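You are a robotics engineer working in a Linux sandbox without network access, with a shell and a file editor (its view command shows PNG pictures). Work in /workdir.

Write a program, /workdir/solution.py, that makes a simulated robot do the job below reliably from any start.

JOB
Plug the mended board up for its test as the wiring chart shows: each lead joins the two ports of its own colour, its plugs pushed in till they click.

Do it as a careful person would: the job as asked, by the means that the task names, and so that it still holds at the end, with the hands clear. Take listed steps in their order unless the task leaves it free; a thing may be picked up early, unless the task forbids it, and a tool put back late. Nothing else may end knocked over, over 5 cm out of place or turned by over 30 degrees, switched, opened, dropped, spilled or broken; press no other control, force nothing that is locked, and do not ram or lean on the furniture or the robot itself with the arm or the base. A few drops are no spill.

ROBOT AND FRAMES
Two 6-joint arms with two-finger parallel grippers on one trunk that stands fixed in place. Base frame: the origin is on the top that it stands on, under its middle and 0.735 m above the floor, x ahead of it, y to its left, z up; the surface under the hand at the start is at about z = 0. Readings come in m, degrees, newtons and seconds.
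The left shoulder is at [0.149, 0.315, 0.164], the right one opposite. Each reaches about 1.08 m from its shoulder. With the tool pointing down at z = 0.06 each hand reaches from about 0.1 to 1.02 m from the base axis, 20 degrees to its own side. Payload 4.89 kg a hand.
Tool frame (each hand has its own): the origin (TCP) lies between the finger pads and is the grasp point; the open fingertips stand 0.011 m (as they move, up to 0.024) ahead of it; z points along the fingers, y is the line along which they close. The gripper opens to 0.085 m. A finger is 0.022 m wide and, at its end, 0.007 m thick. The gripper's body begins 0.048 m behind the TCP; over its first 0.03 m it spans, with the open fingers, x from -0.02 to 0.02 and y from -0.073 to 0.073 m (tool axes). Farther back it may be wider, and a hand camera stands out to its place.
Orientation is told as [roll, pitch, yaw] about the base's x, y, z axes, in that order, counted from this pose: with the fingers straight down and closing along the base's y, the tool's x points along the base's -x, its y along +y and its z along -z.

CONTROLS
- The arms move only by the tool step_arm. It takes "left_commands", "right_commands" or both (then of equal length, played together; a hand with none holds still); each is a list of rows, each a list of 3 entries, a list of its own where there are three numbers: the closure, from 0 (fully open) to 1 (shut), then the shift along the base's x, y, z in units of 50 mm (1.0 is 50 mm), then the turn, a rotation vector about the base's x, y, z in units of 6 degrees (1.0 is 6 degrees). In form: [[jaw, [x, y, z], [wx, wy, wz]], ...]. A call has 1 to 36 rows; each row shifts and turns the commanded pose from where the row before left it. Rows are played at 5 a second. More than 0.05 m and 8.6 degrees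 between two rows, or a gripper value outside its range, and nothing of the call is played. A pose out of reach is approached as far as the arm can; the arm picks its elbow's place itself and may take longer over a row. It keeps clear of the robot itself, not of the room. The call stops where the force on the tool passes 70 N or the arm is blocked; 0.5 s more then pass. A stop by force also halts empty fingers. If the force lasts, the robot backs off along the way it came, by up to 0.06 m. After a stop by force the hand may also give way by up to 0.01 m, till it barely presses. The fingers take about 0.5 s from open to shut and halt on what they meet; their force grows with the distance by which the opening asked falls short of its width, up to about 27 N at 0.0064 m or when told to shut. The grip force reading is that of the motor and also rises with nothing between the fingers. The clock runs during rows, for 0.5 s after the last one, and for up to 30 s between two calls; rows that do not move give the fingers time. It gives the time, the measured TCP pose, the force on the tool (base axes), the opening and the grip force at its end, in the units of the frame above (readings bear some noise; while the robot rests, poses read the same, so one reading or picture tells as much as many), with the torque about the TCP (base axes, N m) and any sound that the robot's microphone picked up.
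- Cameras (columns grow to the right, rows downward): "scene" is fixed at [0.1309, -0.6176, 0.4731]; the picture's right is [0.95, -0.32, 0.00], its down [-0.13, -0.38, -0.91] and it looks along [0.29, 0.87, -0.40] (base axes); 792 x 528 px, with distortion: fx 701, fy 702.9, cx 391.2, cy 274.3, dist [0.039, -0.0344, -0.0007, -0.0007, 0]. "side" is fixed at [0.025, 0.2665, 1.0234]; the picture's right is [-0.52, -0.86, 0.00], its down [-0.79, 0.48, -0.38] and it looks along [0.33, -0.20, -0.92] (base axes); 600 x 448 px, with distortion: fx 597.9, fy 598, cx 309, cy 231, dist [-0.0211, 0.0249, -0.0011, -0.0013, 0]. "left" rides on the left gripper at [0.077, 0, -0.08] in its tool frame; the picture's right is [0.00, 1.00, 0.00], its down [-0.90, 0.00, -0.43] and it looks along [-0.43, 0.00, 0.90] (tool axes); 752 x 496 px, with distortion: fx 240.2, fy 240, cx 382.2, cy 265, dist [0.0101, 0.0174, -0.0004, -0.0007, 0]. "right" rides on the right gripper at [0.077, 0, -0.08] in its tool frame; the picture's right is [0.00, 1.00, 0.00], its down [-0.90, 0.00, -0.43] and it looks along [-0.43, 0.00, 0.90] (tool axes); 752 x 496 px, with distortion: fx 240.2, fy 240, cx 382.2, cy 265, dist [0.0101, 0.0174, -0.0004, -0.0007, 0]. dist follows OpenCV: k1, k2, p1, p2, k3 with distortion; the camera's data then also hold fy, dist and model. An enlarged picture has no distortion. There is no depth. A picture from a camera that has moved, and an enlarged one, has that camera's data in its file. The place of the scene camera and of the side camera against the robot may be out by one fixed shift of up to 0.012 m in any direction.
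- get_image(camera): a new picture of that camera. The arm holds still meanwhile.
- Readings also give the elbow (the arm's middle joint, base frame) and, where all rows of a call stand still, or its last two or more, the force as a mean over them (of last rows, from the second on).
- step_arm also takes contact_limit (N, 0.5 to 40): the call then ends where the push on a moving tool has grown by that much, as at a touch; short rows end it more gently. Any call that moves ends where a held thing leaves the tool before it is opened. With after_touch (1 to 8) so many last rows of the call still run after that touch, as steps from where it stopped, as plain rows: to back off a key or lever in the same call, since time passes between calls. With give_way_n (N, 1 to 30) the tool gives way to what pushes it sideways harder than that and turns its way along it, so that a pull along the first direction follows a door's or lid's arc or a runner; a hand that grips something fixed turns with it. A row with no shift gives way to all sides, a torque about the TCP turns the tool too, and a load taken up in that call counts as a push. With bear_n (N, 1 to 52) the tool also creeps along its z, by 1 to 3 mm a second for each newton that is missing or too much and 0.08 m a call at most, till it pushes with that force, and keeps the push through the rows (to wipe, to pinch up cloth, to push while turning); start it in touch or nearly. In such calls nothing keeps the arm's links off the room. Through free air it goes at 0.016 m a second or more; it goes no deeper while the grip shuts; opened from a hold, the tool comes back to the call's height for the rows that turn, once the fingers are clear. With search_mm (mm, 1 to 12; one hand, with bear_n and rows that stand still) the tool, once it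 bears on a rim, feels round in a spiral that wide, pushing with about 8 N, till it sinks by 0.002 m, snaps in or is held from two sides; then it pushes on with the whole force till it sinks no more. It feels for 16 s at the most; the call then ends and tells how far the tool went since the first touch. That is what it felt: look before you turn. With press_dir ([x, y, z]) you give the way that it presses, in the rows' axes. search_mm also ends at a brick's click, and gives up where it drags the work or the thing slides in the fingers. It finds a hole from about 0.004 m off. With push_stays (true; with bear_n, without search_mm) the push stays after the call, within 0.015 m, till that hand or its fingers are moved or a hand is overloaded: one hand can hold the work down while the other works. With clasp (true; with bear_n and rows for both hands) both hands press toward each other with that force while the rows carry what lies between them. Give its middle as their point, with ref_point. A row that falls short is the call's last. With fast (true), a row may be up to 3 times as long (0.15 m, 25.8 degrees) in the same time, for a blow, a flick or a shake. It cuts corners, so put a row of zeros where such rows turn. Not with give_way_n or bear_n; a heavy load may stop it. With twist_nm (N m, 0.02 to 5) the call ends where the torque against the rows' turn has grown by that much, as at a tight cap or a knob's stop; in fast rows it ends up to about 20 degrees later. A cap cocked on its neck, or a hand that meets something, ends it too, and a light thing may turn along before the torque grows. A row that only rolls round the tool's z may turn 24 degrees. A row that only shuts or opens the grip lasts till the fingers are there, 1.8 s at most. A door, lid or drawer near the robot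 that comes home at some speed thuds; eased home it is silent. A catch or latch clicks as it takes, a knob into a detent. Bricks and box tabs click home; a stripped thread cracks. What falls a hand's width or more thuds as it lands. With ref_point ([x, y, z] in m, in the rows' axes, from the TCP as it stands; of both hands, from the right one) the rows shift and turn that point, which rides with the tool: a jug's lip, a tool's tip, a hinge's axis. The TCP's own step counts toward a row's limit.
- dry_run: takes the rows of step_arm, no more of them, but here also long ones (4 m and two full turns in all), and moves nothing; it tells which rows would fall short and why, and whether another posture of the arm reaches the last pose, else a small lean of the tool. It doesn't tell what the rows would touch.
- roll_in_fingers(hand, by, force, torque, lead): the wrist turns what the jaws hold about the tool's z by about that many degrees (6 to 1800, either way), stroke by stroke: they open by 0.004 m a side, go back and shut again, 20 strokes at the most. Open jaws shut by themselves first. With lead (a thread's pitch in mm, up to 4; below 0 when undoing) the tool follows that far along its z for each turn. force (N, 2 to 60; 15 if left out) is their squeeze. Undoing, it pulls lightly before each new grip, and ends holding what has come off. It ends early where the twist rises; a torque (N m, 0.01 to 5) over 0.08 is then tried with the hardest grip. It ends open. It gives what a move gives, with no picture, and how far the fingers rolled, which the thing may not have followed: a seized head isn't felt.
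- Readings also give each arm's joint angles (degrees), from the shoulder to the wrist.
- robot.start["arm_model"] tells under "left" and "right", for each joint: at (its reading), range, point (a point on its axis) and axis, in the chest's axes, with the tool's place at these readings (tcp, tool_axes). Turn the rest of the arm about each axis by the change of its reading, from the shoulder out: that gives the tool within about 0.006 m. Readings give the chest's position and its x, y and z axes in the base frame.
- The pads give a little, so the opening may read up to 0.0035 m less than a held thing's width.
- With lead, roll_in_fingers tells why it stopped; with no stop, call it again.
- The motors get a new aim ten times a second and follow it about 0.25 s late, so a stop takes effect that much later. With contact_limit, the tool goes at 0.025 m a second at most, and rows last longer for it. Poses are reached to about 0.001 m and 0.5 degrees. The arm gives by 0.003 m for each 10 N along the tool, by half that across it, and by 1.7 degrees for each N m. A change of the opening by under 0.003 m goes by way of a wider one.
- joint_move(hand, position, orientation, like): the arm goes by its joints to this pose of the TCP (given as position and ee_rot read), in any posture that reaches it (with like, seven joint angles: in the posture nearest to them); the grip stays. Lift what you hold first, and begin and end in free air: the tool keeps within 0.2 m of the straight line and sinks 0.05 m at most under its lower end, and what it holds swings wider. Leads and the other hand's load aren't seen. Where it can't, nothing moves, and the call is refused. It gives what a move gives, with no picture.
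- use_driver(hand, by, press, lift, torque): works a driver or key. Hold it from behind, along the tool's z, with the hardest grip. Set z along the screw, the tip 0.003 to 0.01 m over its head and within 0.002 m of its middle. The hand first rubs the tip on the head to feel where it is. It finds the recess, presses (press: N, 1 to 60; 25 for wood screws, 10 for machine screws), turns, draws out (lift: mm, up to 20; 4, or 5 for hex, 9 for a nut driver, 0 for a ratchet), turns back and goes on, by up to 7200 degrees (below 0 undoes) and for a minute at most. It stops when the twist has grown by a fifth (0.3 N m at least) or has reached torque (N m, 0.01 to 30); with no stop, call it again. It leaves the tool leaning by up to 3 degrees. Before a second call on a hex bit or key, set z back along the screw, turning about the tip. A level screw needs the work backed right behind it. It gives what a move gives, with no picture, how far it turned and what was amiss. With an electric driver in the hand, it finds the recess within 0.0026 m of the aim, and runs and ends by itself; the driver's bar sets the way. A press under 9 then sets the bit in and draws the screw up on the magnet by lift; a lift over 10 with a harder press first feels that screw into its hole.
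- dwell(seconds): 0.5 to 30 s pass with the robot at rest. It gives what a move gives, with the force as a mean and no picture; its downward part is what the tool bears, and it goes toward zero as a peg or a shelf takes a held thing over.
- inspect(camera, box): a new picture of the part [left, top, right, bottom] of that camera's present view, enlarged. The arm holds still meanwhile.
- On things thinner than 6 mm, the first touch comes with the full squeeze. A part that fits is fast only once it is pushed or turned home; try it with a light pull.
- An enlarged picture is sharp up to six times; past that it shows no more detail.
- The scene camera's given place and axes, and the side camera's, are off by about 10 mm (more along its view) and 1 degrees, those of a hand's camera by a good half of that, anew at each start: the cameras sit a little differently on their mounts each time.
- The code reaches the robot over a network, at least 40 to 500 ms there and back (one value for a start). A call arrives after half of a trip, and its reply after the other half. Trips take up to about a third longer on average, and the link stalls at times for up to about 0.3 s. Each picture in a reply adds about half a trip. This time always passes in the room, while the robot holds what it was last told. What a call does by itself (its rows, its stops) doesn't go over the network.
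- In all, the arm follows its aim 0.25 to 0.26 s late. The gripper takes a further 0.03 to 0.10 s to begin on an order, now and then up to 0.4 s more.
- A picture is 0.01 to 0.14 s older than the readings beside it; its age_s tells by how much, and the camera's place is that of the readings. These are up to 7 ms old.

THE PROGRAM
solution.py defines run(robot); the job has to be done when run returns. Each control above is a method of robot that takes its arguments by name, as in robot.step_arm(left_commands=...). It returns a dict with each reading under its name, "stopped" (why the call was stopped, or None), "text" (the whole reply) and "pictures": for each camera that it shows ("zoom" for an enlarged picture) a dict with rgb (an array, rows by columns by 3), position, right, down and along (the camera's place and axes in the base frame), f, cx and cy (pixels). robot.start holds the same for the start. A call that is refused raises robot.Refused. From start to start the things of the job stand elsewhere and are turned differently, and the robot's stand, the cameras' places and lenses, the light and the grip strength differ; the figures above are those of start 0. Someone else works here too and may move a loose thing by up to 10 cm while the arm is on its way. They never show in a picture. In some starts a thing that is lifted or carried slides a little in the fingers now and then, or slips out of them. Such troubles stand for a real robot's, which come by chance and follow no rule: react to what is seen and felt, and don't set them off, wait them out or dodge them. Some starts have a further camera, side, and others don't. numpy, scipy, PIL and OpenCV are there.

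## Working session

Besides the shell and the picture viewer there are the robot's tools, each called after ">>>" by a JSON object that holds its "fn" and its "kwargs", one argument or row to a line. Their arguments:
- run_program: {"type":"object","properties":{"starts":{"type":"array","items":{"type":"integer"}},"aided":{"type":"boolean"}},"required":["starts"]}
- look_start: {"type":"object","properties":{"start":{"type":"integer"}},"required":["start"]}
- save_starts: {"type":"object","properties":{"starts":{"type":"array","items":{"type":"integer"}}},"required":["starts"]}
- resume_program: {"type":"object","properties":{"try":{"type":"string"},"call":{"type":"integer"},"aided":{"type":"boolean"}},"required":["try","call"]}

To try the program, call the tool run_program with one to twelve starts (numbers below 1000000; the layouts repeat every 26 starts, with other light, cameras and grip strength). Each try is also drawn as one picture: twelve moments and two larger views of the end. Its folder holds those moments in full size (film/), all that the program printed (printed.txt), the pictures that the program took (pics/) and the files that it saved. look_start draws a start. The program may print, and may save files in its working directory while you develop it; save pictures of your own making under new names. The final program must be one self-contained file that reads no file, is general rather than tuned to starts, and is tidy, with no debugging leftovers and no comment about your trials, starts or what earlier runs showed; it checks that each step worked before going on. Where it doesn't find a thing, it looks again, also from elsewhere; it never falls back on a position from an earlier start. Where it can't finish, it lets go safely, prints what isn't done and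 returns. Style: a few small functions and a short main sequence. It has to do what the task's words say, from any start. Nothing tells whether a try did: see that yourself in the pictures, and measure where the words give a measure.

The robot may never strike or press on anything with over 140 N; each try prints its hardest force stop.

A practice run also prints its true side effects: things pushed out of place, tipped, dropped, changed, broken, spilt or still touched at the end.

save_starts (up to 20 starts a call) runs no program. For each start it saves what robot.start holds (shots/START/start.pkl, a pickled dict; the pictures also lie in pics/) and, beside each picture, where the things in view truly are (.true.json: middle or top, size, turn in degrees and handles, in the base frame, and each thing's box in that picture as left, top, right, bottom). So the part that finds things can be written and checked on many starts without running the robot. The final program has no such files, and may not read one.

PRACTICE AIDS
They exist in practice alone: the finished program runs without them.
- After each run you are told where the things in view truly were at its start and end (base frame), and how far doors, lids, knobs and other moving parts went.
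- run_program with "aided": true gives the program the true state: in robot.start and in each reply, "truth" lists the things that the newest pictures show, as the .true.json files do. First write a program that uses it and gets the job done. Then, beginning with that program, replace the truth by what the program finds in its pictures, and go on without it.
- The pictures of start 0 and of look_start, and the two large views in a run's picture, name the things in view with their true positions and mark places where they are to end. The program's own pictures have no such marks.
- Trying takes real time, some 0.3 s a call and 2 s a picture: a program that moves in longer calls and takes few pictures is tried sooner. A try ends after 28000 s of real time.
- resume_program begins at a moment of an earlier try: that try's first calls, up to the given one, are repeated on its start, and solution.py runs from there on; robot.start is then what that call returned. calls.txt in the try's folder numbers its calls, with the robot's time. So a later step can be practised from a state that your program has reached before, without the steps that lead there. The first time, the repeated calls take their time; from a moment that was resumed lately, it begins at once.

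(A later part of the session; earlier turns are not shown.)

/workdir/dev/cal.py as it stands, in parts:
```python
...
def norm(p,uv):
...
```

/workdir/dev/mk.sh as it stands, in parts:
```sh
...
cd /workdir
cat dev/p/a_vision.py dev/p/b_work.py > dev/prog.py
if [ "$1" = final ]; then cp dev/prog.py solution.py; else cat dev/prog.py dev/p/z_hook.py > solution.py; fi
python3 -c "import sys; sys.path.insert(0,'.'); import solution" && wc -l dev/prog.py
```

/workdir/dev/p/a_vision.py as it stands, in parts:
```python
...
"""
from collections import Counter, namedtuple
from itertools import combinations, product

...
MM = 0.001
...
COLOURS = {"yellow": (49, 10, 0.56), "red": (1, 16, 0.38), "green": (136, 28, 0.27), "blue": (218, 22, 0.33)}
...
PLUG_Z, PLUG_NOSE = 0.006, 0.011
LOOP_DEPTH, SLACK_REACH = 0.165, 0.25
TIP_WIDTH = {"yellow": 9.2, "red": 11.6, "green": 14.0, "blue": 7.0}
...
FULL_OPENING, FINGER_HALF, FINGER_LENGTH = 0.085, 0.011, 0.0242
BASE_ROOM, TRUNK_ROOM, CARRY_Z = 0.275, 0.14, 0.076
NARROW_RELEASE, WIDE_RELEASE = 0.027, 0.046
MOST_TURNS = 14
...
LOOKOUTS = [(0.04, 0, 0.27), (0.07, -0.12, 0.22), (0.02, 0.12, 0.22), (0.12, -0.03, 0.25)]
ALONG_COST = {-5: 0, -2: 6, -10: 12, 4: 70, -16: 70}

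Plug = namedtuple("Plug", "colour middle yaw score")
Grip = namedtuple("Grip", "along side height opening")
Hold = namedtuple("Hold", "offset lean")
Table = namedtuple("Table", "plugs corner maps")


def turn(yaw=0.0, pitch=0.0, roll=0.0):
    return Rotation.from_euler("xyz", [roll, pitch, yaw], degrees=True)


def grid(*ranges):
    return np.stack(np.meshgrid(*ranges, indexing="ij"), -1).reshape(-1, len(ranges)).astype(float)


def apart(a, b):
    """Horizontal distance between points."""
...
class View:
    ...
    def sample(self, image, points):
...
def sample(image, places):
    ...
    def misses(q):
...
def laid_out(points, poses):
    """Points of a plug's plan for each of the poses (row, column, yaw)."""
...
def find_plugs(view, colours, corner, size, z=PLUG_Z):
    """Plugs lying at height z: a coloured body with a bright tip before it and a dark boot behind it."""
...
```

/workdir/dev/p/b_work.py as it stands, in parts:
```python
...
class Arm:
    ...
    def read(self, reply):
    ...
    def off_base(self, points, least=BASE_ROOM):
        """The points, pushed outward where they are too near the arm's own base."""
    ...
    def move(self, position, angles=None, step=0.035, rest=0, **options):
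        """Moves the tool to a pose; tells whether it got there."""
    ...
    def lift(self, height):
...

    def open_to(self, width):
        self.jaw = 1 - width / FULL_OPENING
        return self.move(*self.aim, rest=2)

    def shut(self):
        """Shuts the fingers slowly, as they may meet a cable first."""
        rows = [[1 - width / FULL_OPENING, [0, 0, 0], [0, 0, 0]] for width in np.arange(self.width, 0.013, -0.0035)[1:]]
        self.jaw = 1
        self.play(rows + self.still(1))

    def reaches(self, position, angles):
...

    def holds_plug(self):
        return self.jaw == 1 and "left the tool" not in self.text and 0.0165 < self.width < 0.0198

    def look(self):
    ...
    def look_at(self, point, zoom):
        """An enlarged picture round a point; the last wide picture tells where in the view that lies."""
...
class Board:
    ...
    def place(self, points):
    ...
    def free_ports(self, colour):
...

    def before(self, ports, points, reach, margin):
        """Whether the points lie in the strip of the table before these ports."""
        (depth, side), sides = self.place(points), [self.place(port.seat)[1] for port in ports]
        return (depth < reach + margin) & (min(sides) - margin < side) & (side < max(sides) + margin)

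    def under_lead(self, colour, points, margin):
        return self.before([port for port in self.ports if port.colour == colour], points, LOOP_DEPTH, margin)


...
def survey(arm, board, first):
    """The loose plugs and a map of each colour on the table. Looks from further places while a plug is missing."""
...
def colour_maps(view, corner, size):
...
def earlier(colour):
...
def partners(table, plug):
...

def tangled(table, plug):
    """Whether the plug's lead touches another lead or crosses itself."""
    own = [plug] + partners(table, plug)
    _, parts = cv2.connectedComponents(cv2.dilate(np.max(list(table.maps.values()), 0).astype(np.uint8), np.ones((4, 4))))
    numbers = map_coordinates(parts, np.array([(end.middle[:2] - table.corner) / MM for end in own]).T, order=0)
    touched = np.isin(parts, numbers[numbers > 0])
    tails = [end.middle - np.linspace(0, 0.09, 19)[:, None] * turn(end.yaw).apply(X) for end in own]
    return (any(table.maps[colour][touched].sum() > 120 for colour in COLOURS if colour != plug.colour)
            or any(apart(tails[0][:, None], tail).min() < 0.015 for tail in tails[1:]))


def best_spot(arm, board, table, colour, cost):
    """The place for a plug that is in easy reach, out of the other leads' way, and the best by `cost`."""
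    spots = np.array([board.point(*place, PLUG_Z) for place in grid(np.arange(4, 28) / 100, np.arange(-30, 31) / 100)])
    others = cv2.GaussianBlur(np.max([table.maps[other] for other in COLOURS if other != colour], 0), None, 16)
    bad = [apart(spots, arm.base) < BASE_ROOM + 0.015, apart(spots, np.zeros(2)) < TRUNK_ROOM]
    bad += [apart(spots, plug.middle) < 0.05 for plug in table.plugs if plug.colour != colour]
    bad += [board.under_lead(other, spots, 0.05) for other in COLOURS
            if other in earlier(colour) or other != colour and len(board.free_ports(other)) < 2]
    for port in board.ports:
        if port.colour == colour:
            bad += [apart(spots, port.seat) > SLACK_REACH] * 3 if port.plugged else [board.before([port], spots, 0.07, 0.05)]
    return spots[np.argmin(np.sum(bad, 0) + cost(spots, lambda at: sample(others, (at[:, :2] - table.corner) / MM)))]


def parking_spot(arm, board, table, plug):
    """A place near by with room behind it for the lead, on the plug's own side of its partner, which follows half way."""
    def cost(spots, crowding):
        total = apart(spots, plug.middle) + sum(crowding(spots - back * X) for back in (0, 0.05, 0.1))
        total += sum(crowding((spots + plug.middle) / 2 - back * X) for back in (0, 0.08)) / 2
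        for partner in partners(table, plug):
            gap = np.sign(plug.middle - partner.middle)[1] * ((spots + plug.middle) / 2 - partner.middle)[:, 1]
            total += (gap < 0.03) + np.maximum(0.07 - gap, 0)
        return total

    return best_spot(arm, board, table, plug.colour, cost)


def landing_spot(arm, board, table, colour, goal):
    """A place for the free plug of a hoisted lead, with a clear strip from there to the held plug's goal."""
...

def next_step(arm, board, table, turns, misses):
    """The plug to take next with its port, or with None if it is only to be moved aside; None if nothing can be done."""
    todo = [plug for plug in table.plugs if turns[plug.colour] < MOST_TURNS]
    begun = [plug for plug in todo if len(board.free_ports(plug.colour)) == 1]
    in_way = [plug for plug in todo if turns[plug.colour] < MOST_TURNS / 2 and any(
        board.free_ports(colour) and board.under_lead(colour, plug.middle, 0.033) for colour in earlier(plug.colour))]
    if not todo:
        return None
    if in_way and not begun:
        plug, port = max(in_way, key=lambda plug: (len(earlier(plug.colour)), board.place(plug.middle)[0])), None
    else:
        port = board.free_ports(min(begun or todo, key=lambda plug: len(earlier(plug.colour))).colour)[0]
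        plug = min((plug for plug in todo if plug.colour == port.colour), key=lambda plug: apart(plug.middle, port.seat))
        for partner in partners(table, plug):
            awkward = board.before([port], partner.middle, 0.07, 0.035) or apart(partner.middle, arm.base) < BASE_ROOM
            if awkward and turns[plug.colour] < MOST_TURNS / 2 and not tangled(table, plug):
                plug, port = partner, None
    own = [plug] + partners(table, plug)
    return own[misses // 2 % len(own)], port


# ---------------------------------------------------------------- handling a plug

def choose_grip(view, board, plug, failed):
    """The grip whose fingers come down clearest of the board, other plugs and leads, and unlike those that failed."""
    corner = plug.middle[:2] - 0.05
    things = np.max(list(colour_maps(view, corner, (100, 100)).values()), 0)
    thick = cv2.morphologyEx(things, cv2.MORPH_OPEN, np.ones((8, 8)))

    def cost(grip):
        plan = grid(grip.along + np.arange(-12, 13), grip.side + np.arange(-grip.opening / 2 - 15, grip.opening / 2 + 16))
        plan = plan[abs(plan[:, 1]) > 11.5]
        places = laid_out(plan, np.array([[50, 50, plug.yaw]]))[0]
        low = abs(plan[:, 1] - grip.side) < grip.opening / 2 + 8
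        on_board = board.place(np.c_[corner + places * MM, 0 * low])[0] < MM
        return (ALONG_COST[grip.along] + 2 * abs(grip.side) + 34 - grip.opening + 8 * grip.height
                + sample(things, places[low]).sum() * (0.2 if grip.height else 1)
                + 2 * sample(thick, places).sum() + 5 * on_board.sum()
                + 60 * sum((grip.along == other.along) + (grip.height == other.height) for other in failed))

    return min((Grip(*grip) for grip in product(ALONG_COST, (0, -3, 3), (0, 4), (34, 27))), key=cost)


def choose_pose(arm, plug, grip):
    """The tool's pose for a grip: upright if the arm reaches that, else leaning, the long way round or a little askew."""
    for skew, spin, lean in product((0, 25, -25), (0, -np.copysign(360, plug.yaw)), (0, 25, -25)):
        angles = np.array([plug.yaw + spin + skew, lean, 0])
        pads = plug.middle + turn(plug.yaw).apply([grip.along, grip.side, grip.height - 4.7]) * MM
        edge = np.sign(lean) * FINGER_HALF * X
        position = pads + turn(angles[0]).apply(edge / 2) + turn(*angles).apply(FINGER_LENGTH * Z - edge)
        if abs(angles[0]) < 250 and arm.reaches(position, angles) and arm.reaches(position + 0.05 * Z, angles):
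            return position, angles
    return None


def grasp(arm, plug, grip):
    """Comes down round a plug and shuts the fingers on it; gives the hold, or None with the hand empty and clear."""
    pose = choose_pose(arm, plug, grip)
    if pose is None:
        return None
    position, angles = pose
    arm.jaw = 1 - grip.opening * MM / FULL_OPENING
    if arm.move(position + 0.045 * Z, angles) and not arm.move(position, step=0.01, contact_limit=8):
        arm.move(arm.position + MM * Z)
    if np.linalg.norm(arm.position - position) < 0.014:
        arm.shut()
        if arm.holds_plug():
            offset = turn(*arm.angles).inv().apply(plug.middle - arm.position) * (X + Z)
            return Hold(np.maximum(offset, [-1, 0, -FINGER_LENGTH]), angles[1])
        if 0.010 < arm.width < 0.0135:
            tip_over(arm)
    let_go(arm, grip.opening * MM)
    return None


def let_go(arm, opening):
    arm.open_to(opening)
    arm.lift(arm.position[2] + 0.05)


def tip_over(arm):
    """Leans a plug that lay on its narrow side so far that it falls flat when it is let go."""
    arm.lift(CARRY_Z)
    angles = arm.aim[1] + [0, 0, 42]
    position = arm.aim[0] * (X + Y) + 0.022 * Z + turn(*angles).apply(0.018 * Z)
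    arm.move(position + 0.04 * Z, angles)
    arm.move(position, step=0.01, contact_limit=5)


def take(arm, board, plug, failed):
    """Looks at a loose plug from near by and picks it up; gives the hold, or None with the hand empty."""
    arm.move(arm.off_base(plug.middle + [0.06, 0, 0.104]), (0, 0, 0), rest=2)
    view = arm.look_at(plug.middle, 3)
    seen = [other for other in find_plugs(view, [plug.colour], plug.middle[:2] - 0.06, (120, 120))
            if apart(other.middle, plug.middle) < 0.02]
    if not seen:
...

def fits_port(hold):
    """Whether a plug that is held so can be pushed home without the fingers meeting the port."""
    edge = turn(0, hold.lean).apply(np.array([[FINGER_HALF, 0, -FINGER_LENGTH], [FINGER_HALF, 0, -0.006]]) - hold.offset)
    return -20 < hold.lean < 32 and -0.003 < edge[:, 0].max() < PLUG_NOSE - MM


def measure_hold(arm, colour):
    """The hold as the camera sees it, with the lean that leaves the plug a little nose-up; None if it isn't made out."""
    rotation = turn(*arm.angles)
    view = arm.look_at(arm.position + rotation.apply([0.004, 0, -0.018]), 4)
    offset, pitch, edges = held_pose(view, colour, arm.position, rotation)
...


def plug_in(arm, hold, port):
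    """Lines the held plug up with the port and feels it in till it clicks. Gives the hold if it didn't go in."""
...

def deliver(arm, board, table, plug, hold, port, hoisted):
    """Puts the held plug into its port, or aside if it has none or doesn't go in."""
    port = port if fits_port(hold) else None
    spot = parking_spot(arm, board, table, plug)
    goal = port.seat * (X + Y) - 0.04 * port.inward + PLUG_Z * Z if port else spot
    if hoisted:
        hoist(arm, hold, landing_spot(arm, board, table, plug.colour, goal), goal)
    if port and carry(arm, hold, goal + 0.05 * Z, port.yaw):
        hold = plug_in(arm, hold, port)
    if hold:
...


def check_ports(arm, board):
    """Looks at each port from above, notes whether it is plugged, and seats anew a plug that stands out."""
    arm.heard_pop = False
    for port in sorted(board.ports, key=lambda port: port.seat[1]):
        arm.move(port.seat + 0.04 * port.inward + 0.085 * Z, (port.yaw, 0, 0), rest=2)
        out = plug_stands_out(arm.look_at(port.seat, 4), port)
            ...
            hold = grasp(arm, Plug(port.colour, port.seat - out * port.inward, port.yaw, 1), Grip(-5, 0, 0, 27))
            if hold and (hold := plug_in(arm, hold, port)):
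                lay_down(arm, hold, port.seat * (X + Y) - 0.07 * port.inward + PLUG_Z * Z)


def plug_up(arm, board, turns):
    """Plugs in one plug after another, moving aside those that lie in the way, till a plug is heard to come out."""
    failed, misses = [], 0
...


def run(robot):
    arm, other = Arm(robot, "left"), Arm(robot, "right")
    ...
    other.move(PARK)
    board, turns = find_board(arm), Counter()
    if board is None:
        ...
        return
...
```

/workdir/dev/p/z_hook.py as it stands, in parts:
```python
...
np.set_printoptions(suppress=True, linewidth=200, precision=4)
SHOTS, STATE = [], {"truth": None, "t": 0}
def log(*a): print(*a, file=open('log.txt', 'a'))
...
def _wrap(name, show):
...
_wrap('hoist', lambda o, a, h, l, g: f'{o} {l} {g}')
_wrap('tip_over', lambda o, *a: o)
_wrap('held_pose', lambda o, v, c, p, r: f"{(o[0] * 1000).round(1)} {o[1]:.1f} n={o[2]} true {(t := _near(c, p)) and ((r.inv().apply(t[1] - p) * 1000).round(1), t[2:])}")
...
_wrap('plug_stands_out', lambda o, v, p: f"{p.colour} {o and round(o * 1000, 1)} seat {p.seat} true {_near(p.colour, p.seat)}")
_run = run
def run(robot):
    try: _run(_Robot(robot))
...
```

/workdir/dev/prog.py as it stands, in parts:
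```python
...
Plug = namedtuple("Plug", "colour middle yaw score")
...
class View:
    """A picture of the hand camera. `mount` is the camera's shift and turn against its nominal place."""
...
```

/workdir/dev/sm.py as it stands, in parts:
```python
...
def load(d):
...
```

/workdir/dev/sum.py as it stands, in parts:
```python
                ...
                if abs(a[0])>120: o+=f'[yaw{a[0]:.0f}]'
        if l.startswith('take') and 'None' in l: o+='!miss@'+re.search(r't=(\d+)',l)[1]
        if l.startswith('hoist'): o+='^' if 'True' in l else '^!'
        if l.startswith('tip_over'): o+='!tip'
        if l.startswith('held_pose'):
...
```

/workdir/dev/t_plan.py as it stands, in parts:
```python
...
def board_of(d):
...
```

View /workdir/dev/m2.png

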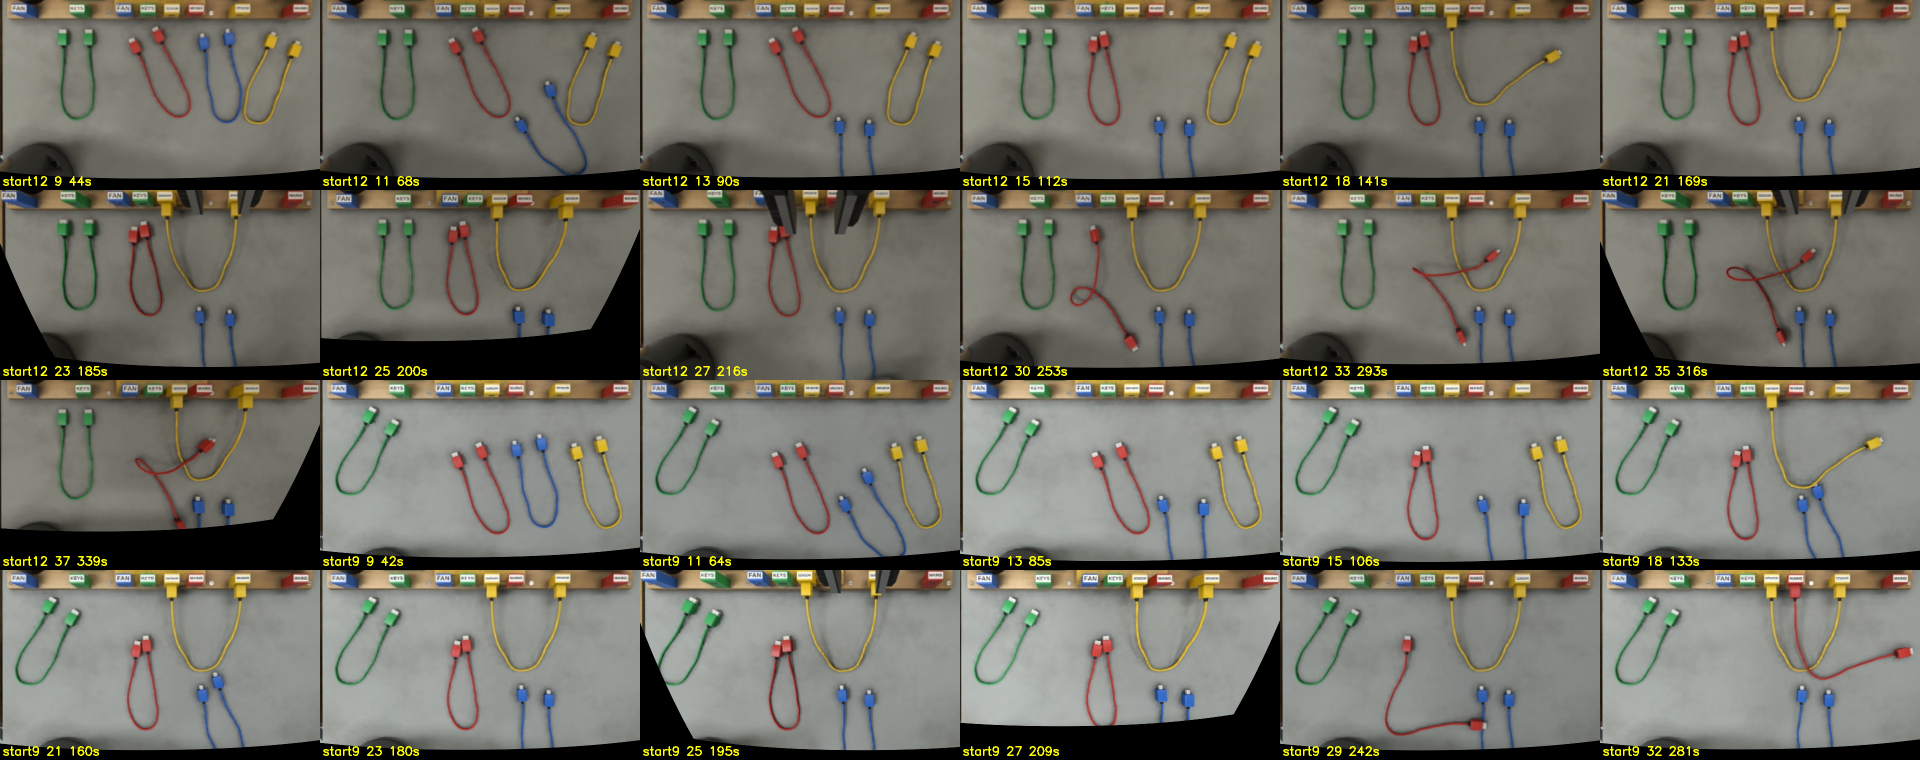

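```bash
cd /workdir && grep -B5 -m1 "passed its limit" runs/018_start3/log.txt | cut -c1-260; echo; grep -v shot runs/018_start12/log.txt | awk '/next_step t=64/,/take t=65/' | cut -c1-200; echo;  grep -v shot runs/018_start12/log.txt | grep -B6 "FAILED" | tail -7 | cut -c1-260; echo; grep -v shot runs/018_start7/log.txt | grep -B4 -A5 "first touch" | grep -v snap | grep -B3 -A4 "first touch" | cut -c1-260; echo; grep -B9 FAILED runs/018_start2/log.txt | grep -v shot| cut -c1-200; python3 dev/sm.py 4 480 018_start3:23 018_start12:22,29,31,32,36,39 018_start9:24
```

```text
    mv 200.0 l 9 [0.2455 0.0716 0.1094] [0.1, 0.0, -0.1] 0.027 [0.6, -0.7, 0.0]
  shot 23 take
choose_grip t=200.0 r(0.186,0.072,-100|1.33) (4, 3, 4, 27) true ('r', [0.186, 0.071, 0.006], 260.0, 90) [0.1s]
choose_pose t=200.0 (array([0.1885, 0.0674, 0.0295]), array([-100.,    0.,    0.])) [0.0s]
    mv 204.2 l 15 [0.1884 0.0682 0.0728] [-100.2, 0.0, -0.3] 0.027 [0.1, -0.3, 0.0]
    mv 206.7 l 5 [0.1888 0.0676 0.0355] [-100.0, 0.1, -0.3] 0.027 [-0.8, -0.2, 1.4] stops so far: 1, the hardest at 70 N stopped in row 5 (left hand): the force on the tool passed its limit at 70 N (the readings are from after the 

next_step t=640.8 b(0.104,0.068,-130|1.23) -> [0.3777 0.4254 0.0325] [0.0s]
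    mv 644.7 l 10 [0.1643 0.0693 0.11  ] [0.2, 0.3, 0.1] 0.0267 [-0.7, -0.3, -0.2]
choose_grip t=644.7 b(0.108,0.072,-128|1.32) (-5, 0, 0, 34) true ('b', [0.108, 0.07, 0.012], 233.0, 91) [0.1s]
choose_pose t=644.7 (array([0.1113, 0.0762, 0.0255]), array([-128.,    0.,    0.])) [0.0s]
    mv 649.9 l 19 [0.1101 0.0764 0.0704] [-128.2, 0.2, -0.3] 0.0342 [0.0, -0.3, -1.2]
    mv 652.4 l 5 [0.1099 0.0765 0.0252] [-128.1, 0.2, -0.3] 0.0342 [0.5, -0.1, 0.1]
    mv 654.5 l 7 [0.1099 0.0765 0.0252] [-128.1, 0.2, -0.3] 0.0201 [0.5, -0.1, 0.7]
    mv 656.0 l 3 [0.1099 0.0765 0.0252] [-128.1, 0.2, -0.3] 0.0345 [0.1, 0.0, 0.5]
    mv 657.2 l 3 [0.1105 0.0766 0.0745] [-128.1, 0.0, 0.0] 0.0345 [-0.9, -0.3, -0.4]
take t=657.2 None [0.2s]

    mv 583.5 l 9 [0.2935 0.1909 0.2152] [46.2, 0.1, -0.4] 0.018 [0.0, 0.4, -0.4]
    mv 585.8 l 8 [0.3352 0.2349 0.0756] [46.3, 0.1, -0.4] 0.018 [-0.4, 0.0, 0.4]
hoist t=585.8 True [0.1687 0.0604 0.006 ] [0.3377 0.2365 0.006 ] [0.0s]
    mv 587.9 l 7 [0.3351 0.2363 0.0754] [0.3, 0.1, -0.4] 0.018 [-0.1, -0.2, 0.0]
    mv 589.2 l 3 [0.3541 0.2363 0.0521] [0.4, 0.0, -0.4] 0.018 [-0.1, 0.0, 0.9]
held_pose t=589.2 [  1.9   0.8 -20.1] -10.9 n=8 true (array([  0.9,  -0.2, -18.1]), (0.0, 100)) [0.3s]
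plug_in t=589.2 FAILED Hold(offset=array([ 0.0019,  0.0008, -0.0201]), lean=np.float64(8.878774754957865)) [0.3s]

    mv 270.0 l 3 [0.3523 0.3215 0.0518] [0.1, 0.2, 0.1] 0.0181 [-0.1, 0.2, 0.3]
held_pose t=270.0 [  4.    0.5 -21.7] 0.5 n=9 true (array([  3.8,  -0.5, -21.8]), (0.0, 90)) [0.4s]
    mv 271.5 l 2 [0.3609 0.3207 0.0517] [0.1, -2.1, 0.3] 0.0181 [0.5, -0.7, 0.4]
    mv 276.6 l 3 [0.3701 0.32   0.0531] [0.6, -1.2, -2.2] 0.0181 [-1.0, 0.0, 0.1] the left tool went since the first touch: [0.0033, -0.0006, 0.0003] stopped in row 3 (left hand): it sank and bears again, or is held from two sides; the commanded pose is now th
    mv 277.6 l 2 [0.3537 0.3191 0.0541] [-0.2, -2.5, -0.1] 0.0181 [0.6, -0.6, -0.7]
held_pose t=277.6 [  4.    0.5 -21.5] 0.6 n=9 true (array([  4.4,  -0. , -21.3]), (0.0, 92)) [0.3s]
    mv 279.1 l 2 [0.363  0.3188 0.0538] [-0.2, -2.8, -0.3] 0.0181 [1.1, -0.1, 0.6]
    mv 286.2 l 3 [0.3752 0.3199 0.0541] [-0.1, 1.0, 0.0] 0.0269 [0.0, 0.4, -0.9]

    mv 248.6 l 5 [0.2399 0.1861 0.0247] [-12.7, -0.1, 0.1] 0.0272 [-0.1, -0.5, 1.3]
    mv 250.2 l 5 [0.2398 0.186  0.0247] [-12.6, -0.1, 0.1] 0.018 [0.1, 0.0, -0.4]
    mv 251.4 l 3 [0.2401 0.1856 0.0768] [-12.6, -0.1, 0.2] 0.018 [0.0, 0.9, -1.0]
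take t=251.4 Hold(offset=array([ 0.0046,  0.    , -0.0187]), lean=np.float64(0.0)) [0.2s]
parking_spot t=251.4 [0.3793 0.4197 0.006 ] [0.1s]
    mv 254.0 l 9 [0.3841 0.2844 0.0751] [0.0, 0.1, 0.0] 0.018 [-0.1, -0.5, 0.0]
    mv 255.2 l 3 [0.4035 0.2839 0.0523] [0.0, 0.0, 0.0] 0.018 [0.4, -0.2, 0.3]
held_pose t=255.2 [  2.1   0.  -25.3] -19.8 n=10 true (array([  1.5,   0.1, -25.3]), (0.0, 111)) [0.3s]
plug_in t=255.2 FAILED Hold(offset=array([ 0.0021,  0.    , -0.0253]), lean=np.float64(17.7555891270562)) [0.3s]
```

View /workdir/dev/m1.png

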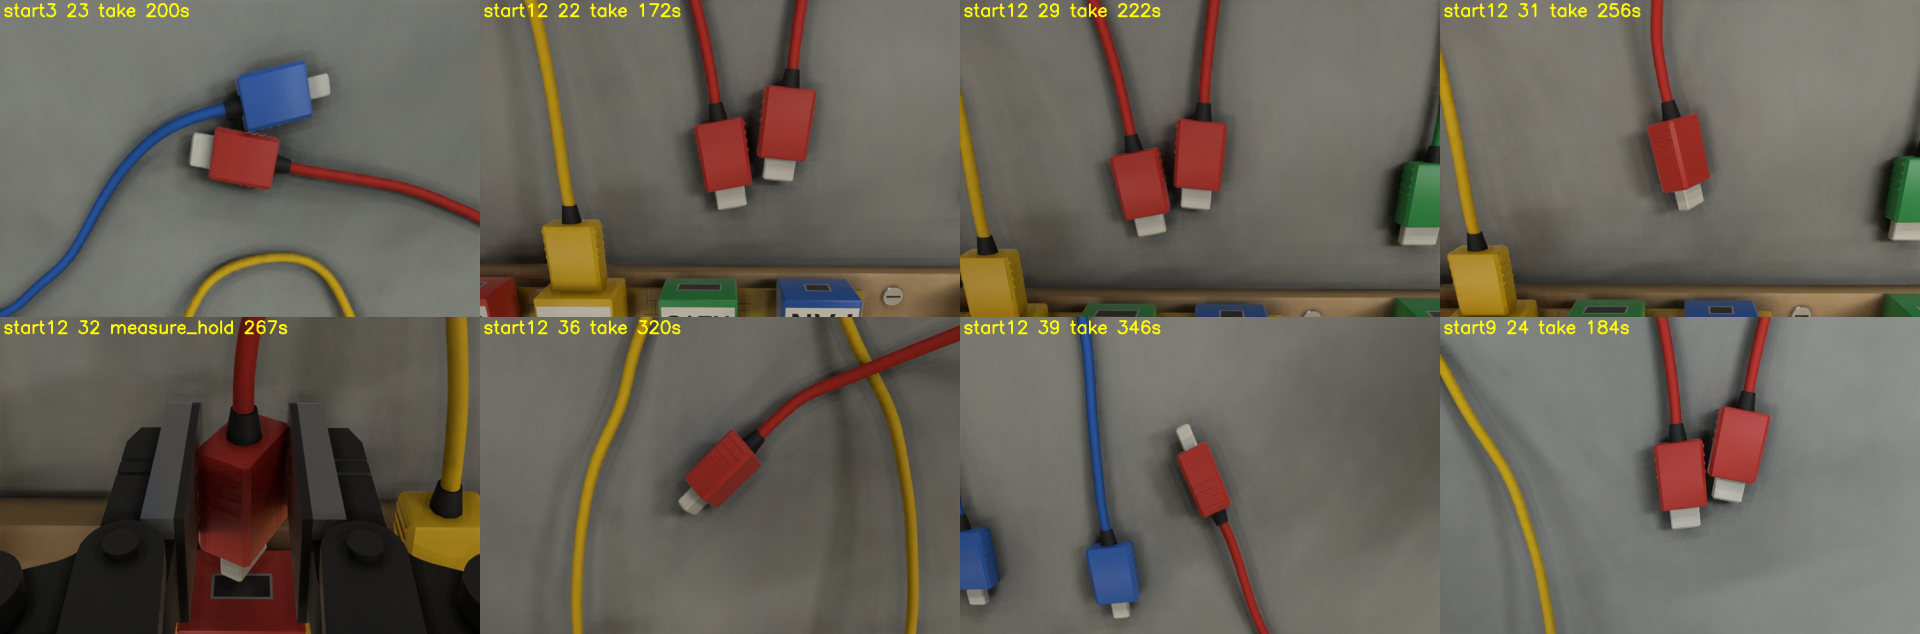

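```bash
cd /workdir && cp dev/p/b_work.py dev/p/b_work_v2b.py && python3 - <<'E'
p='dev/p/b_work.py'; s=open(p).read()
def rep(a,b):
    global s
    assert s.count(a)==1,(a,s.count(a))
    s=s.replace(a,b)
def between(a,b,new):
    global s
    i=s.index(a); j=s.index(b,i); s=s[:i]+new+s[j:]
rep('''    def holds_plug(self):
        return self.jaw == 1 and "left the tool" not in self.text and 0.0165 < self.width < 0.0198
''','''    def holds(self, least=1.2 * MM, most=FULL_OPENING):
        return self.jaw == 1 and "left the tool" not in self.text and least < self.width < most
''')
rep('''    def open_to(self''','''    def lower(self, position):
        """Goes slowly to a place, and eases off if it touches something on the way."""
        if not self.move(position, step=0.003, contact_limit=6):
            self.move(self.position + MM * Z)

    def open_to(self''')
rep('''    def shut(self):
        """Shuts the fingers slowly, as they may meet a cable first."""
        rows = [[1 - width / FULL_OPENING, [0, 0, 0], [0, 0, 0]] for width in np.arange(self.width, 0.013, -0.0035)[1:]]
''','''    def shut(self):
        """Shuts the fingers slowly, as they may wedge on a cable."""
        rows = [[1 - width / FULL_OPENING, [0, 0, 0], [0, 0, 0]] for width in np.arange(self.width, 0, -0.0035)[1:7]]
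''')
rep('''    def before(self, ports, points, reach, margin):
        """Whether the points lie in the strip of the table before these ports."""
        (depth, side), sides = self.place(points), [self.place(port.seat)[1] for port in ports]
        return (depth < reach + margin) & (min(sides) - margin < side) & (side < max(sides) + margin)

    def under_lead(self, colour, points, margin):
        return self.before([port for port in self.ports if port.colour == colour], points, LOOP_DEPTH, margin)
''','''    def before(self, ports, points, reach, margin):
        """Whether the points lie in the strip of the table before these ports."""
        (depth, side), sides = self.place(points), [self.place(port.seat)[1] for port in ports]
        return (depth < reach + margin) & (min(sides) - margin < side) & (side < max(sides) + margin)

    def under_lead(self, colour, points, margin):
        return self.before([port for port in self.ports if port.colour == colour], points, LOOP_DEPTH, margin)
''')
between('def tangled(','def best_spot(','''def tangled(table, plug):
    """Whether the plug's lead crosses another lead or itself."""
    own = [plug] + partners(table, plug)
    _, parts = cv2.connectedComponents(cv2.dilate(np.max(list(table.maps.values()), 0).astype(np.uint8), np.ones((4, 4))))
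    numbers = map_coordinates(parts, np.array([(end.middle[:2] - table.corner) / MM for end in own]).T, order=0)
    leads = {colour: (np.isin(parts, numbers[numbers > 0]) * mask).astype(np.uint8) for colour, mask in table.maps.items()}

    def reaches_into(a, b):
        outline = cv2.fillConvexPoly(0 * a, cv2.convexHull(cv2.findNonZero(b)), 1) if b.any() else b
        return (a * cv2.erode(outline, np.ones((11, 11)))).sum() > 30

    tails = [end.middle - np.linspace(0, 0.09, 19)[:, None] * turn(end.yaw).apply(X) for end in own]
    return (any(reaches_into(leads[a], leads[b]) for a, b in permutations(COLOURS, 2) if plug.colour in (a, b))
            or any(apart(tails[0][:, None], tail).min() < 0.008 for tail in tails[1:]))


''')
rep('''def parking_spot(arm, board, table, plug):
    """A place near by with room behind it for the lead, on the plug's own side of its partner, which follows half way."""
    def cost(spots, crowding):
        total = apart(spots, plug.middle) + sum(crowding(spots - back * X) for back in (0, 0.05, 0.1))
        total += sum(crowding((spots + plug.middle) / 2 - back * X) for back in (0, 0.08)) / 2
        for partner in partners(table, plug):
            gap = np.sign(plug.middle - partner.middle)[1] * ((spots + plug.middle) / 2 - partner.middle)[:, 1]
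            total += (gap < 0.03) + np.maximum(0.07 - gap, 0)
''','''def parking_spot(arm, board, table, plug, least_depth):
    """A place near by with room behind it for the lead, on the plug's own side of its partner, which may follow half way."""
    def cost(spots, crowding):
        total = apart(spots, plug.middle) + sum(crowding(spots - back * X) for back in (0, 0.05, 0.1))
        total += sum(crowding((spots + plug.middle) / 2 - back * X) for back in (0, 0.08)) / 2
        total += 9 * (board.place(spots)[0] < least_depth)
        for partner in partners(table, plug):
            gap = np.sign(plug.middle - partner.middle)[1] * ((spots + plug.middle) / 2 - partner.middle)[:, 1]
            total += (gap < 0.02) + np.maximum(0.07 - gap, 0) + 2 * (apart(spots, partner.middle) < 0.05)
''')
between('def next_step(','# ---------------------------------------------------------------- handling','''def next_step(arm, board, table, effort):
    """The plug to take next with its port, or with None if it is only to be moved aside; None if nothing can be done."""
    def urgency(plug):
        return len(effort.misses[plug.colour]) // 4, len(board.free_ports(plug.colour)), len(earlier(plug.colour))

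    def movable(plug):
        return effort.turns[plug.colour] < MOST_TURNS / 2 and len(effort.misses[plug.colour]) < 4

    todo = [plug for plug in table.plugs if effort.turns[plug.colour] < MOST_TURNS]
    if not todo:
        return None
    ports = board.free_ports(min(todo, key=urgency).colour)
    plug, port = min((plug for plug in todo if plug.colour == ports[0].colour),
                     key=lambda plug: apart(plug.middle, ports[0].seat)), ports[0]
    in_way = [other for other in todo if len(ports) == 2 and movable(other) and any(
        board.free_ports(colour) and board.under_lead(colour, other.middle, 0.018) for colour in earlier(other.colour))]
    awkward = [other for other in partners(table, plug) if movable(other) and not tangled(table, plug)
               and (board.before([port], other.middle, 0.07, 0.035) or apart(other.middle, arm.base) < BASE_ROOM)]
    if in_way or awkward:
        plug, port = max(in_way or awkward, key=lambda plug: (len(earlier(plug.colour)), board.place(plug.middle)[0])), None
    own = [plug] + partners(table, plug)
    return own[len(effort.misses[plug.colour]) // 2 % len(own)], port


''')
between('def choose_grip(','def choose_pose(','''def choose_grip(view, board, plug, misses):
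    """The grip, on the plug or else on its cable, whose fingers come down clearest, and unlike those that missed."""
    corner = plug.middle[:2] - 0.07
    maps = colour_maps(view, corner, (140, 140))
    things = np.max(list(maps.values()), 0)
    thick = cv2.morphologyEx(things, cv2.MORPH_OPEN, np.ones((8, 8)))

    def cost(grip):
        def places(points):
            return laid_out(points + [grip.along, grip.side], np.array([[70, 70, plug.yaw]]))[0]

        plan = grid(range(-12, 13), np.arange(-grip.opening / 2 - 14, grip.opening / 2 + 15))
        plan = plan[abs(plan[:, 1]) > 5.5 if grip in CABLE_GRIPS else abs(plan[:, 1] + grip.side) > 11.5]
        low = plan[abs(plan[:, 1]) < grip.opening / 2 + 8]
        on_board = board.place(np.c_[corner + places(plan) * MM, np.zeros(len(plan))])[0] < MM
        off_target = 1 - sample(maps[plug.colour], places(grid(range(-4, 5, 2), [-1, 0, 1]))).mean()
        return (ALONG_COST[grip.along] + abs(grip.side) + OPENING_COST[grip.opening] + 8 * grip.height + 300 * off_target
                + sample(things, places(low)).sum() * (0.2 if grip.height else 1) + 2 * sample(thick, places(low)).sum()
                + 0.3 * sample(thick, places(plan)).sum() + 5 * on_board.sum()
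                + 30 * sum((grip.along == other.along) + (grip == other) for other in misses if other))

    return min(PLUG_GRIPS + CABLE_GRIPS, key=cost)


''')
between('def grasp(','def fits_port(','''def grasp(arm, plug, grip):
    """Comes down round a plug or its cable and shuts the fingers; gives the hold, or None with the hand empty and clear."""
    pose = choose_pose(arm, plug, grip)
    if pose is None:
        return None
    position, angles = pose
    arm.jaw = 1 - grip.opening * MM / FULL_OPENING
    if arm.move(position + 0.04 * Z, angles):
        arm.lower(position)
    if np.linalg.norm(arm.position - position) < 0.008:
        arm.shut()
        offset = np.maximum(turn(*arm.angles).inv().apply(plug.middle - arm.position) * (X + Z), [-1, 0, -FINGER_LENGTH])
        for widths, roll in [(CABLE_WIDTHS, 0)] if grip in CABLE_GRIPS else ROLL_BY_WIDTHS.items():
            if arm.holds(*widths):
                return Hold(offset, angles[1], roll)
    return let_go(arm, grip.opening * MM)


def let_go(arm, opening):
    arm.open_to(opening)
    arm.move(arm.aim[0] + turn(0, 0, arm.aim[1][2]).apply(0.05 * Z), step=0.02)
    if abs(arm.aim[1][2]) > 10:
        arm.move(arm.aim[0] + 0.06 * Z, (0, 0, 0))


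def take(arm, board, plug, misses):
    """Looks at a loose plug from near by and picks it up; gives the hold, or None with the hand empty."""
    arm.move(arm.off_base(plug.middle + [0.06, 0, 0.104]), (0, 0, 0), rest=2)
    view = arm.look_at(plug.middle, 3)
    seen = [other for other in find_plugs(view, [plug.colour], plug.middle[:2] - 0.06, (120, 120))
            if apart(other.middle, plug.middle) < 0.015]
    misses.append(seen and choose_grip(view, board, seen[0], misses))
    hold = seen and grasp(arm, seen[0], misses[-1])
    if hold and not (arm.lift(CARRY_Z) and arm.holds()):
        return let_go(arm, WIDE_RELEASE)
    return hold


def carry(arm, hold, middle, yaw, roll=0, **options):
    """Brings the held plug, level, to a place; tells whether it got there and is still held."""
    angles = np.clip(yaw, -100, 100), hold.lean, roll
    position = middle - turn(*angles).apply(hold.offset)
    return arm.holds() and arm.move(position, angles, 0.02, **options) and arm.holds()


def hoist(arm, hold, landing, goal):
    """Lifts the whole lead clear of all others and trails it down again, its free plug first, at `landing`."""
    way = (goal - landing) * (X + Y)
    yaw = np.degrees(np.arctan2(way[1], way[0]))
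    arm.move(arm.off_base(arm.aim[0] * (X + Y) - turn(arm.aim[1][0]).apply(0.03 * X)) + 0.39 * Z, step=0.02)
    return all(carry(arm, hold, arm.off_base(landing + share * way) + height * Z, yaw, rest=rest)
               for share, height, rest in ((0.15, 0.36, 6), (0.2, 0.29, 0), (0.75, 0.19, 0), (1, 0.05, 0)))


def lay_down(arm, hold, spot, yaw=0):
    """Lays the held plug down at the spot, or as near to it as the hand gets."""
    arm.lift(CARRY_Z)
    carry(arm, hold._replace(lean=np.clip(hold.lean, -15, 30)), spot + 0.04 * Z, yaw)
    if arm.holds():
        arm.lower(arm.aim[0] * (X + Y) + (PLUG_Z + MM - turn(*arm.angles).apply(hold.offset)[2]) * Z)
    let_go(arm, WIDE_RELEASE)


def lay_flat(arm, hold, spot, way):
    """Rolls a plug that was on its edge or narrow side over, the given way if the arm can, and slides it off the finger."""
    hold = hold._replace(lean=0)
    if carry(arm, hold, spot + 0.07 * Z, 0):
        for roll in (way * hold.roll, -way * hold.roll):
            middle = spot + ROLLED_HEIGHT * (hold.roll / 70) ** 2 * Z
            position = middle - turn(0, 0, roll).apply(hold.offset)
            if arm.reaches(position, (0, 0, roll)) and carry(arm, hold, spot + 0.07 * Z, 0, roll):
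                arm.lower(position)
                return let_go(arm, NARROW_RELEASE)
    lay_down(arm, hold, spot)


''')
rep("return -20 < hold.lean < 32","return not hold.roll and -20 < hold.lean < 32")
rep("return Hold(offset, -pitch - 2) if edges >= 6 else None","return Hold(offset, -pitch - 2, 0) if edges >= 6 and arm.holds(*FLAT_WIDTHS) else None")
between('def deliver(','def check_ports(','''def deliver(arm, board, table, plug, hold, port, effort):
    """Puts the held plug into its port, or aside if it has none or doesn't go in."""
    port = port if fits_port(hold) else None
    spot = parking_spot(arm, board, table, plug, 0.1 if hold.roll else 0)
    goal = port.seat * (X + Y) - 0.04 * port.inward + PLUG_Z * Z if port else spot
    hoisted = len(board.free_ports(plug.colour)) == 2 and (len(effort.misses[plug.colour]) > 2 or tangled(table, plug))
    if hoisted:
        hoist(arm, hold, landing_spot(arm, board, table, plug.colour, goal), goal)
    if port and carry(arm, hold, goal + 0.05 * Z, port.yaw):
        hold = plug_in(arm, hold, port)
    if hold and hold.roll:
        lay_flat(arm, hold, spot, (-1) ** (effort.turns[plug.colour] // 2))
    elif hold:
        lay_down(arm, hold, spot, arm.aim[1][0] if hoisted and not port else 0)


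''')
between('def plug_up(','def run(','''def plug_up(arm, board, effort):
    """Plugs in one plug after another, moving aside those that lie in the way, till a plug is heard to come out."""
    while not arm.heard_pop and not all(port.plugged for port in board.ports):
        table = survey(arm, board, sum(map(len, effort.misses.values())))
        step = next_step(arm, board, table, effort)
        if step is None:
            return
        plug, port = step
        effort.turns[plug.colour] += 1
        if hold := take(arm, board, plug, effort.misses[plug.colour]):
            deliver(arm, board, table, plug, hold, port, effort)
            effort.misses[plug.colour].clear()


''')
rep("board, turns = find_board(arm), Counter()","board, effort = find_board(arm), Effort(Counter(), defaultdict(list))")
rep("plug_up(arm, board, turns)","plug_up(arm, board, effort)")
rep("if hold and (hold := plug_in(arm, hold, port)):","if hold and (hold := plug_in(arm, hold, port)):")
open(p,'w').write(s)

p='dev/p/a_vision.py'; s=open(p).read()
rep("from collections import Counter, namedtuple","from collections import Counter, defaultdict, namedtuple")
rep("combinations, product","combinations, permutations, product")
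rep("ALONG_COST = {-5: 0, -2: 6, -10: 12, 4: 70, -16: 70}\n","")
rep('"offset lean"','"offset lean roll"')
rep('''Table = namedtuple("Table", "plugs corner maps")
''','''Table = namedtuple("Table", "plugs corner maps")
Effort = namedtuple("Effort", "turns misses")

PLUG_GRIPS = [Grip(*grip) for grip in product((-5, -3, -10), (0, -3, 3), (0, 4), (34, 27))]
CABLE_GRIPS = [Grip(*grip) for grip in product((-32, -42), range(-8, 9), [0], (20, 14))]
ALONG_COST, OPENING_COST = {-5: 0, -3: 6, -10: 12, -32: 50, -42: 60}, {34: 0, 27: 7, 20: 0, 14: 10}
CABLE_WIDTHS, FLAT_WIDTHS = (0.0012, 0.0075), (0.0165, 0.0191)
ROLL_BY_WIDTHS = {FLAT_WIDTHS: 0, (0.0105, 0.0165): 70, (0.0191, 0.022): 40}
ROLLED_HEIGHT = 0.05
''')
rep("LOOP_DEPTH, SLACK_REACH = 0.165, 0.25","LOOP_DEPTH, SLACK_REACH = 0.175, 0.25")
open(p,'w').write(s)
p='dev/p/b_work.py'; s=open(p).read()
rep("board.under_lead(other, spots, 0.05)","board.under_lead(other, spots, 0.04)")
open(p,'w').write(s)
p='dev/p/z_hook.py'; s=open(p).read()
rep("_wrap('tip_over', lambda o, *a: o)","_wrap('lay_flat', lambda o, a, h, s, w: f'{h.roll} {w}')")
rep("_run = run\n","""import os
if os.path.exists('/workdir/dev/RESUME') or RESUME:
    _fb = find_board
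    def find_board(arm):
        b = _fb(arm); check_ports(arm, b); return b
_run = run
""")
s=s.replace("if os.path.exists('/workdir/dev/RESUME') or RESUME:","if RESUME:").replace("import os\n","")
rep("SHOTS, STATE =","RESUME = False\nSHOTS, STATE =")
open(p,'w').write(s)
p='dev/sum.py'; s=open(p).read()
rep("if l.startswith('tip_over'): o+='!tip'","if l.startswith('lay_flat'): o+='!tip'+l.split()[2]+('+' if l.split()[3]=='1' else '-')")
rep("if l.startswith('take') and 'None' in l:","if l.startswith('take') and 'Hold' not in l:")
open(p,'w').write(s)
E
dev/mk.sh; cat dev/t_plan.py; cat dev/sv.py
```

```text
756 dev/prog.py
import sys,pickle,cv2,time; sys.path.insert(0,'/workdir/dev')
from prog import *
from sm import load
class R: start=pickle.load(open('/workdir/shots/1/start.pkl','rb'))
def board_of(d):
    P=sorted(pickle.load(open(d+'/ports.pkl','rb')),key=lambda p:p[1][1])
    return Board([p[0] for p in P],np.array([p[1]+[.021,0,0] for p in P]))
if __name__=='__main__':
  for d in sys.argv[1:]:
    S=load(d); b=board_of(d); s=[s for s in S if s['tag']=='survey'][0]
    arm=Arm(R,'left'); arm.move=lambda *a,**k:True; arm.look=lambda:View(s,s['mount'])
    T=survey(arm,b,0); plug,port=next_step(arm,b,T,Counter(),0); sp=parking_spot(arm,b,T,plug)
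    f=lambda p:(b.place(p)*1000).round().astype(int)
    print(d[5:],len(T.plugs),''.join(sorted({p.colour[0] for p in T.plugs if tangled(T,p)})),plug.colour,f(plug.middle),port and port.colour,'spot',f(sp),'land',f(landing_spot(arm,b,T,plug.colour,sp)))
# top-down crops of the survey pictures of a run:  sv.py run first last cols width
import sys,pickle,cv2; sys.path.insert(0,'/workdir/dev')
from prog import *
from sm import load
from mont import mont
ims=[]
for a in sys.argv[3:]:
    d,w=a.split(':'); S=load('runs/'+d); P=pickle.load(open('runs/'+d+'/ports.pkl','rb')); c=np.mean([p[1] for p in P],0); t0,t1=map(float,w.split('-')); last=-9
    for i,s in enumerate(S):
        if s['tag']=='survey' and t0<=s['t']<=t1 and i!=last+1:
            top=View(s,s['mount']).from_above(np.array([c[0]-.33,c[1]-.32]),(380,640),0.01)[::-1,::-1,::-1].astype(np.uint8).copy()
            cv2.putText(top,f"{d[4:]} {i} {s['t']:.0f}s",(5,370),0,0.8,(0,255,255),2); ims.append(top)
        if s['tag']=='survey': last=i
mont(ims,'/workdir/dev/m1.png',int(sys.argv[1]),int(sys.argv[2]))
```

```bash
cd /workdir && sed -i 's/next_step(arm,b,T,Counter(),0); sp=parking_spot(arm,b,T,plug)/next_step(arm,b,T,Effort(Counter(),defaultdict(list))); sp=parking_spot(arm,b,T,plug,0)/' dev/t_plan.py && python3 dev/t_plan.py runs/017* runs/018* runs/014* && cat > dev/t_grip.py <<'E'
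import sys,re,time; sys.path.insert(0,'/workdir/dev')
from prog import *
from sm import load
from t_plan import board_of
from multiprocessing import Pool
def one(d):
    S=load(d); b=board_of(d); L=open(d+'/log.txt').read().split('\n'); out=[]; n=0; t=0
    for i,l in enumerate(L):
        if l.startswith('choose_grip'):
            k=int(L[i-1].split()[1]); m=re.search(r' (\w)\((\S+?),(\S+?),(\S+?)\|.*?\) (\(.*?\)) true',l)
            c=[c for c in COLOURS if c[0]==m[1]][0]; p=Plug(c,np.array([float(m[2]),float(m[3]),PLUG_Z]),float(m[4]),1)
            t0=time.process_time(); g=choose_grip(View(S[k],S[k]['mount']),b,p,[]); t=max(t,time.process_time()-t0); n+=1
            if tuple(g)!=(-5,0,0,34): out.append(f"{k}:{tuple(g)}".replace(' ',''))
    return f"{d[5:]} n={n} {t:.1f}s "+' '.join(out)
with Pool(4) as P: print('\n'.join(P.map(one,sys.argv[1:])))
E
python3 dev/t_grip.py runs/017* runs/018*
```

```text
017_start0 8  blue [  41 -124] None spot [220 -90] land [ 270 -300]
017_start11 8  blue [  59 -145] None spot [  60 -300] land [ 270 -300]
017_start14 8 by blue [ 119 -100] None spot [220 -50] land [ 240 -300]
017_start16 8 gr blue [ 67 -45] None spot [220 -80] land [ 270 -300]
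017_start19 8 br blue [53 39] None spot [ 220 -100] land [ 270 -300]
017_start20 8 bgry blue [108 -80] None spot [220 -30] land [ 270 -270]
017_start23 8  blue [ 45 -49] None spot [220 -20] land [ 270 -260]
017_start24 8  blue [ 54 -19] None spot [220 -60] land [ 270 -300]
017_start25 8 br blue [ 99 -48] None spot [220 -90] land [ 270 -300]
017_start4 8 gr blue [ 29 -13] None spot [220 -50] land [ 270 -290]
018_start10 8  blue [ 28 -70] None spot [220 -80] land [ 270 -300]
018_start12 8  blue [ 47 -89] None spot [220 -90] land [ 270 -300]
018_start13 8  blue [114 -80] None spot [ 220 -110] land [ 270 -300]
018_start15 8  blue [ 81 -48] None spot [220 -20] land [ 220 -270]
018_start2 8  blue [ 58 -52] None spot [220 -90] land [ 220 -300]
018_start24 8  blue [ 54 -19] None spot [220 -60] land [ 270 -300]
018_start3 8  blue [ 25 -55] None spot [220 -90] land [ 270 -300]
018_start5 8  blue [  70 -106] None spot [ 220 -130] land [ 270 -300]
018_start6 8  blue [ 39 -65] None spot [220 -20] land [ 270 -260]
018_start7 8  blue [  37 -158] None spot [  90 -300] land [ 270 -250]
018_start8 8  blue [ 77 -42] None spot [220 -40] land [ 220 -290]
018_start9 8  blue [102 -74] None spot [ 220 -100] land [ 270 -300]
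014_start1 8  blue [ 72 -44] None spot [220 -20] land [ 270 -260]
017_start0 n=12 0.3s 
017_start11 n=14 0.2s 16:(-5,0,4,34) 18:(-10,3,4,34) 24:(-5,0,0,27)
017_start14 n=10 0.3s 
017_start16 n=11 0.3s 
017_start19 n=10 0.2s 
017_start20 n=13 0.2s 15:(-5,0,4,34)
017_start23 n=11 0.2s 37:(-5,-3,0,27)
017_start24 n=26 0.2s 18:(-5,3,0,27)
017_start25 n=9 0.3s 
017_start4 n=11 0.2s 23:(-5,3,0,27)
018_start10 n=11 0.2s 
018_start12 n=24 0.2s 22:(-32,0,0,20) 24:(-32,0,0,20) 26:(-32,1,0,20) 29:(-32,0,0,20) 48:(-5,-3,0,27) 50:(-5,-3,0,27) 58:(-3,-3,0,27) 61:(-5,0,4,27)
018_start13 n=11 0.2s 
018_start15 n=11 0.2s 
018_start2 n=11 0.2s 32:(-5,3,0,27)
018_start24 n=11 0.2s 18:(-5,3,0,27)
018_start3 n=22 0.2s 23:(-42,0,0,20) 25:(-42,0,0,20) 28:(-42,0,0,20) 30:(-32,0,0,20) 32:(-42,0,0,20) 34:(-42,0,0,20) 37:(-32,0,0,20) 39:(-32,0,0,20) 41:(-32,0,0,20) 43:(-32,0,0,20) 46:(-32,0,0,20) 48:(-32,0,0,20) 56:(-3,3,0,27)
018_start5 n=11 0.2s 
018_start6 n=12 0.2s 22:(-5,-3,0,34) 24:(-5,-3,0,34)
018_start7 n=11 0.2s 
018_start8 n=11 0.2s 19:(-5,0,0,27)
018_start9 n=15 0.2s 22:(-5,-3,0,34) 24:(-32,0,0,20) 26:(-42,0,0,20) 28:(-32,1,0,20) 36:(-5,0,0,27)
```

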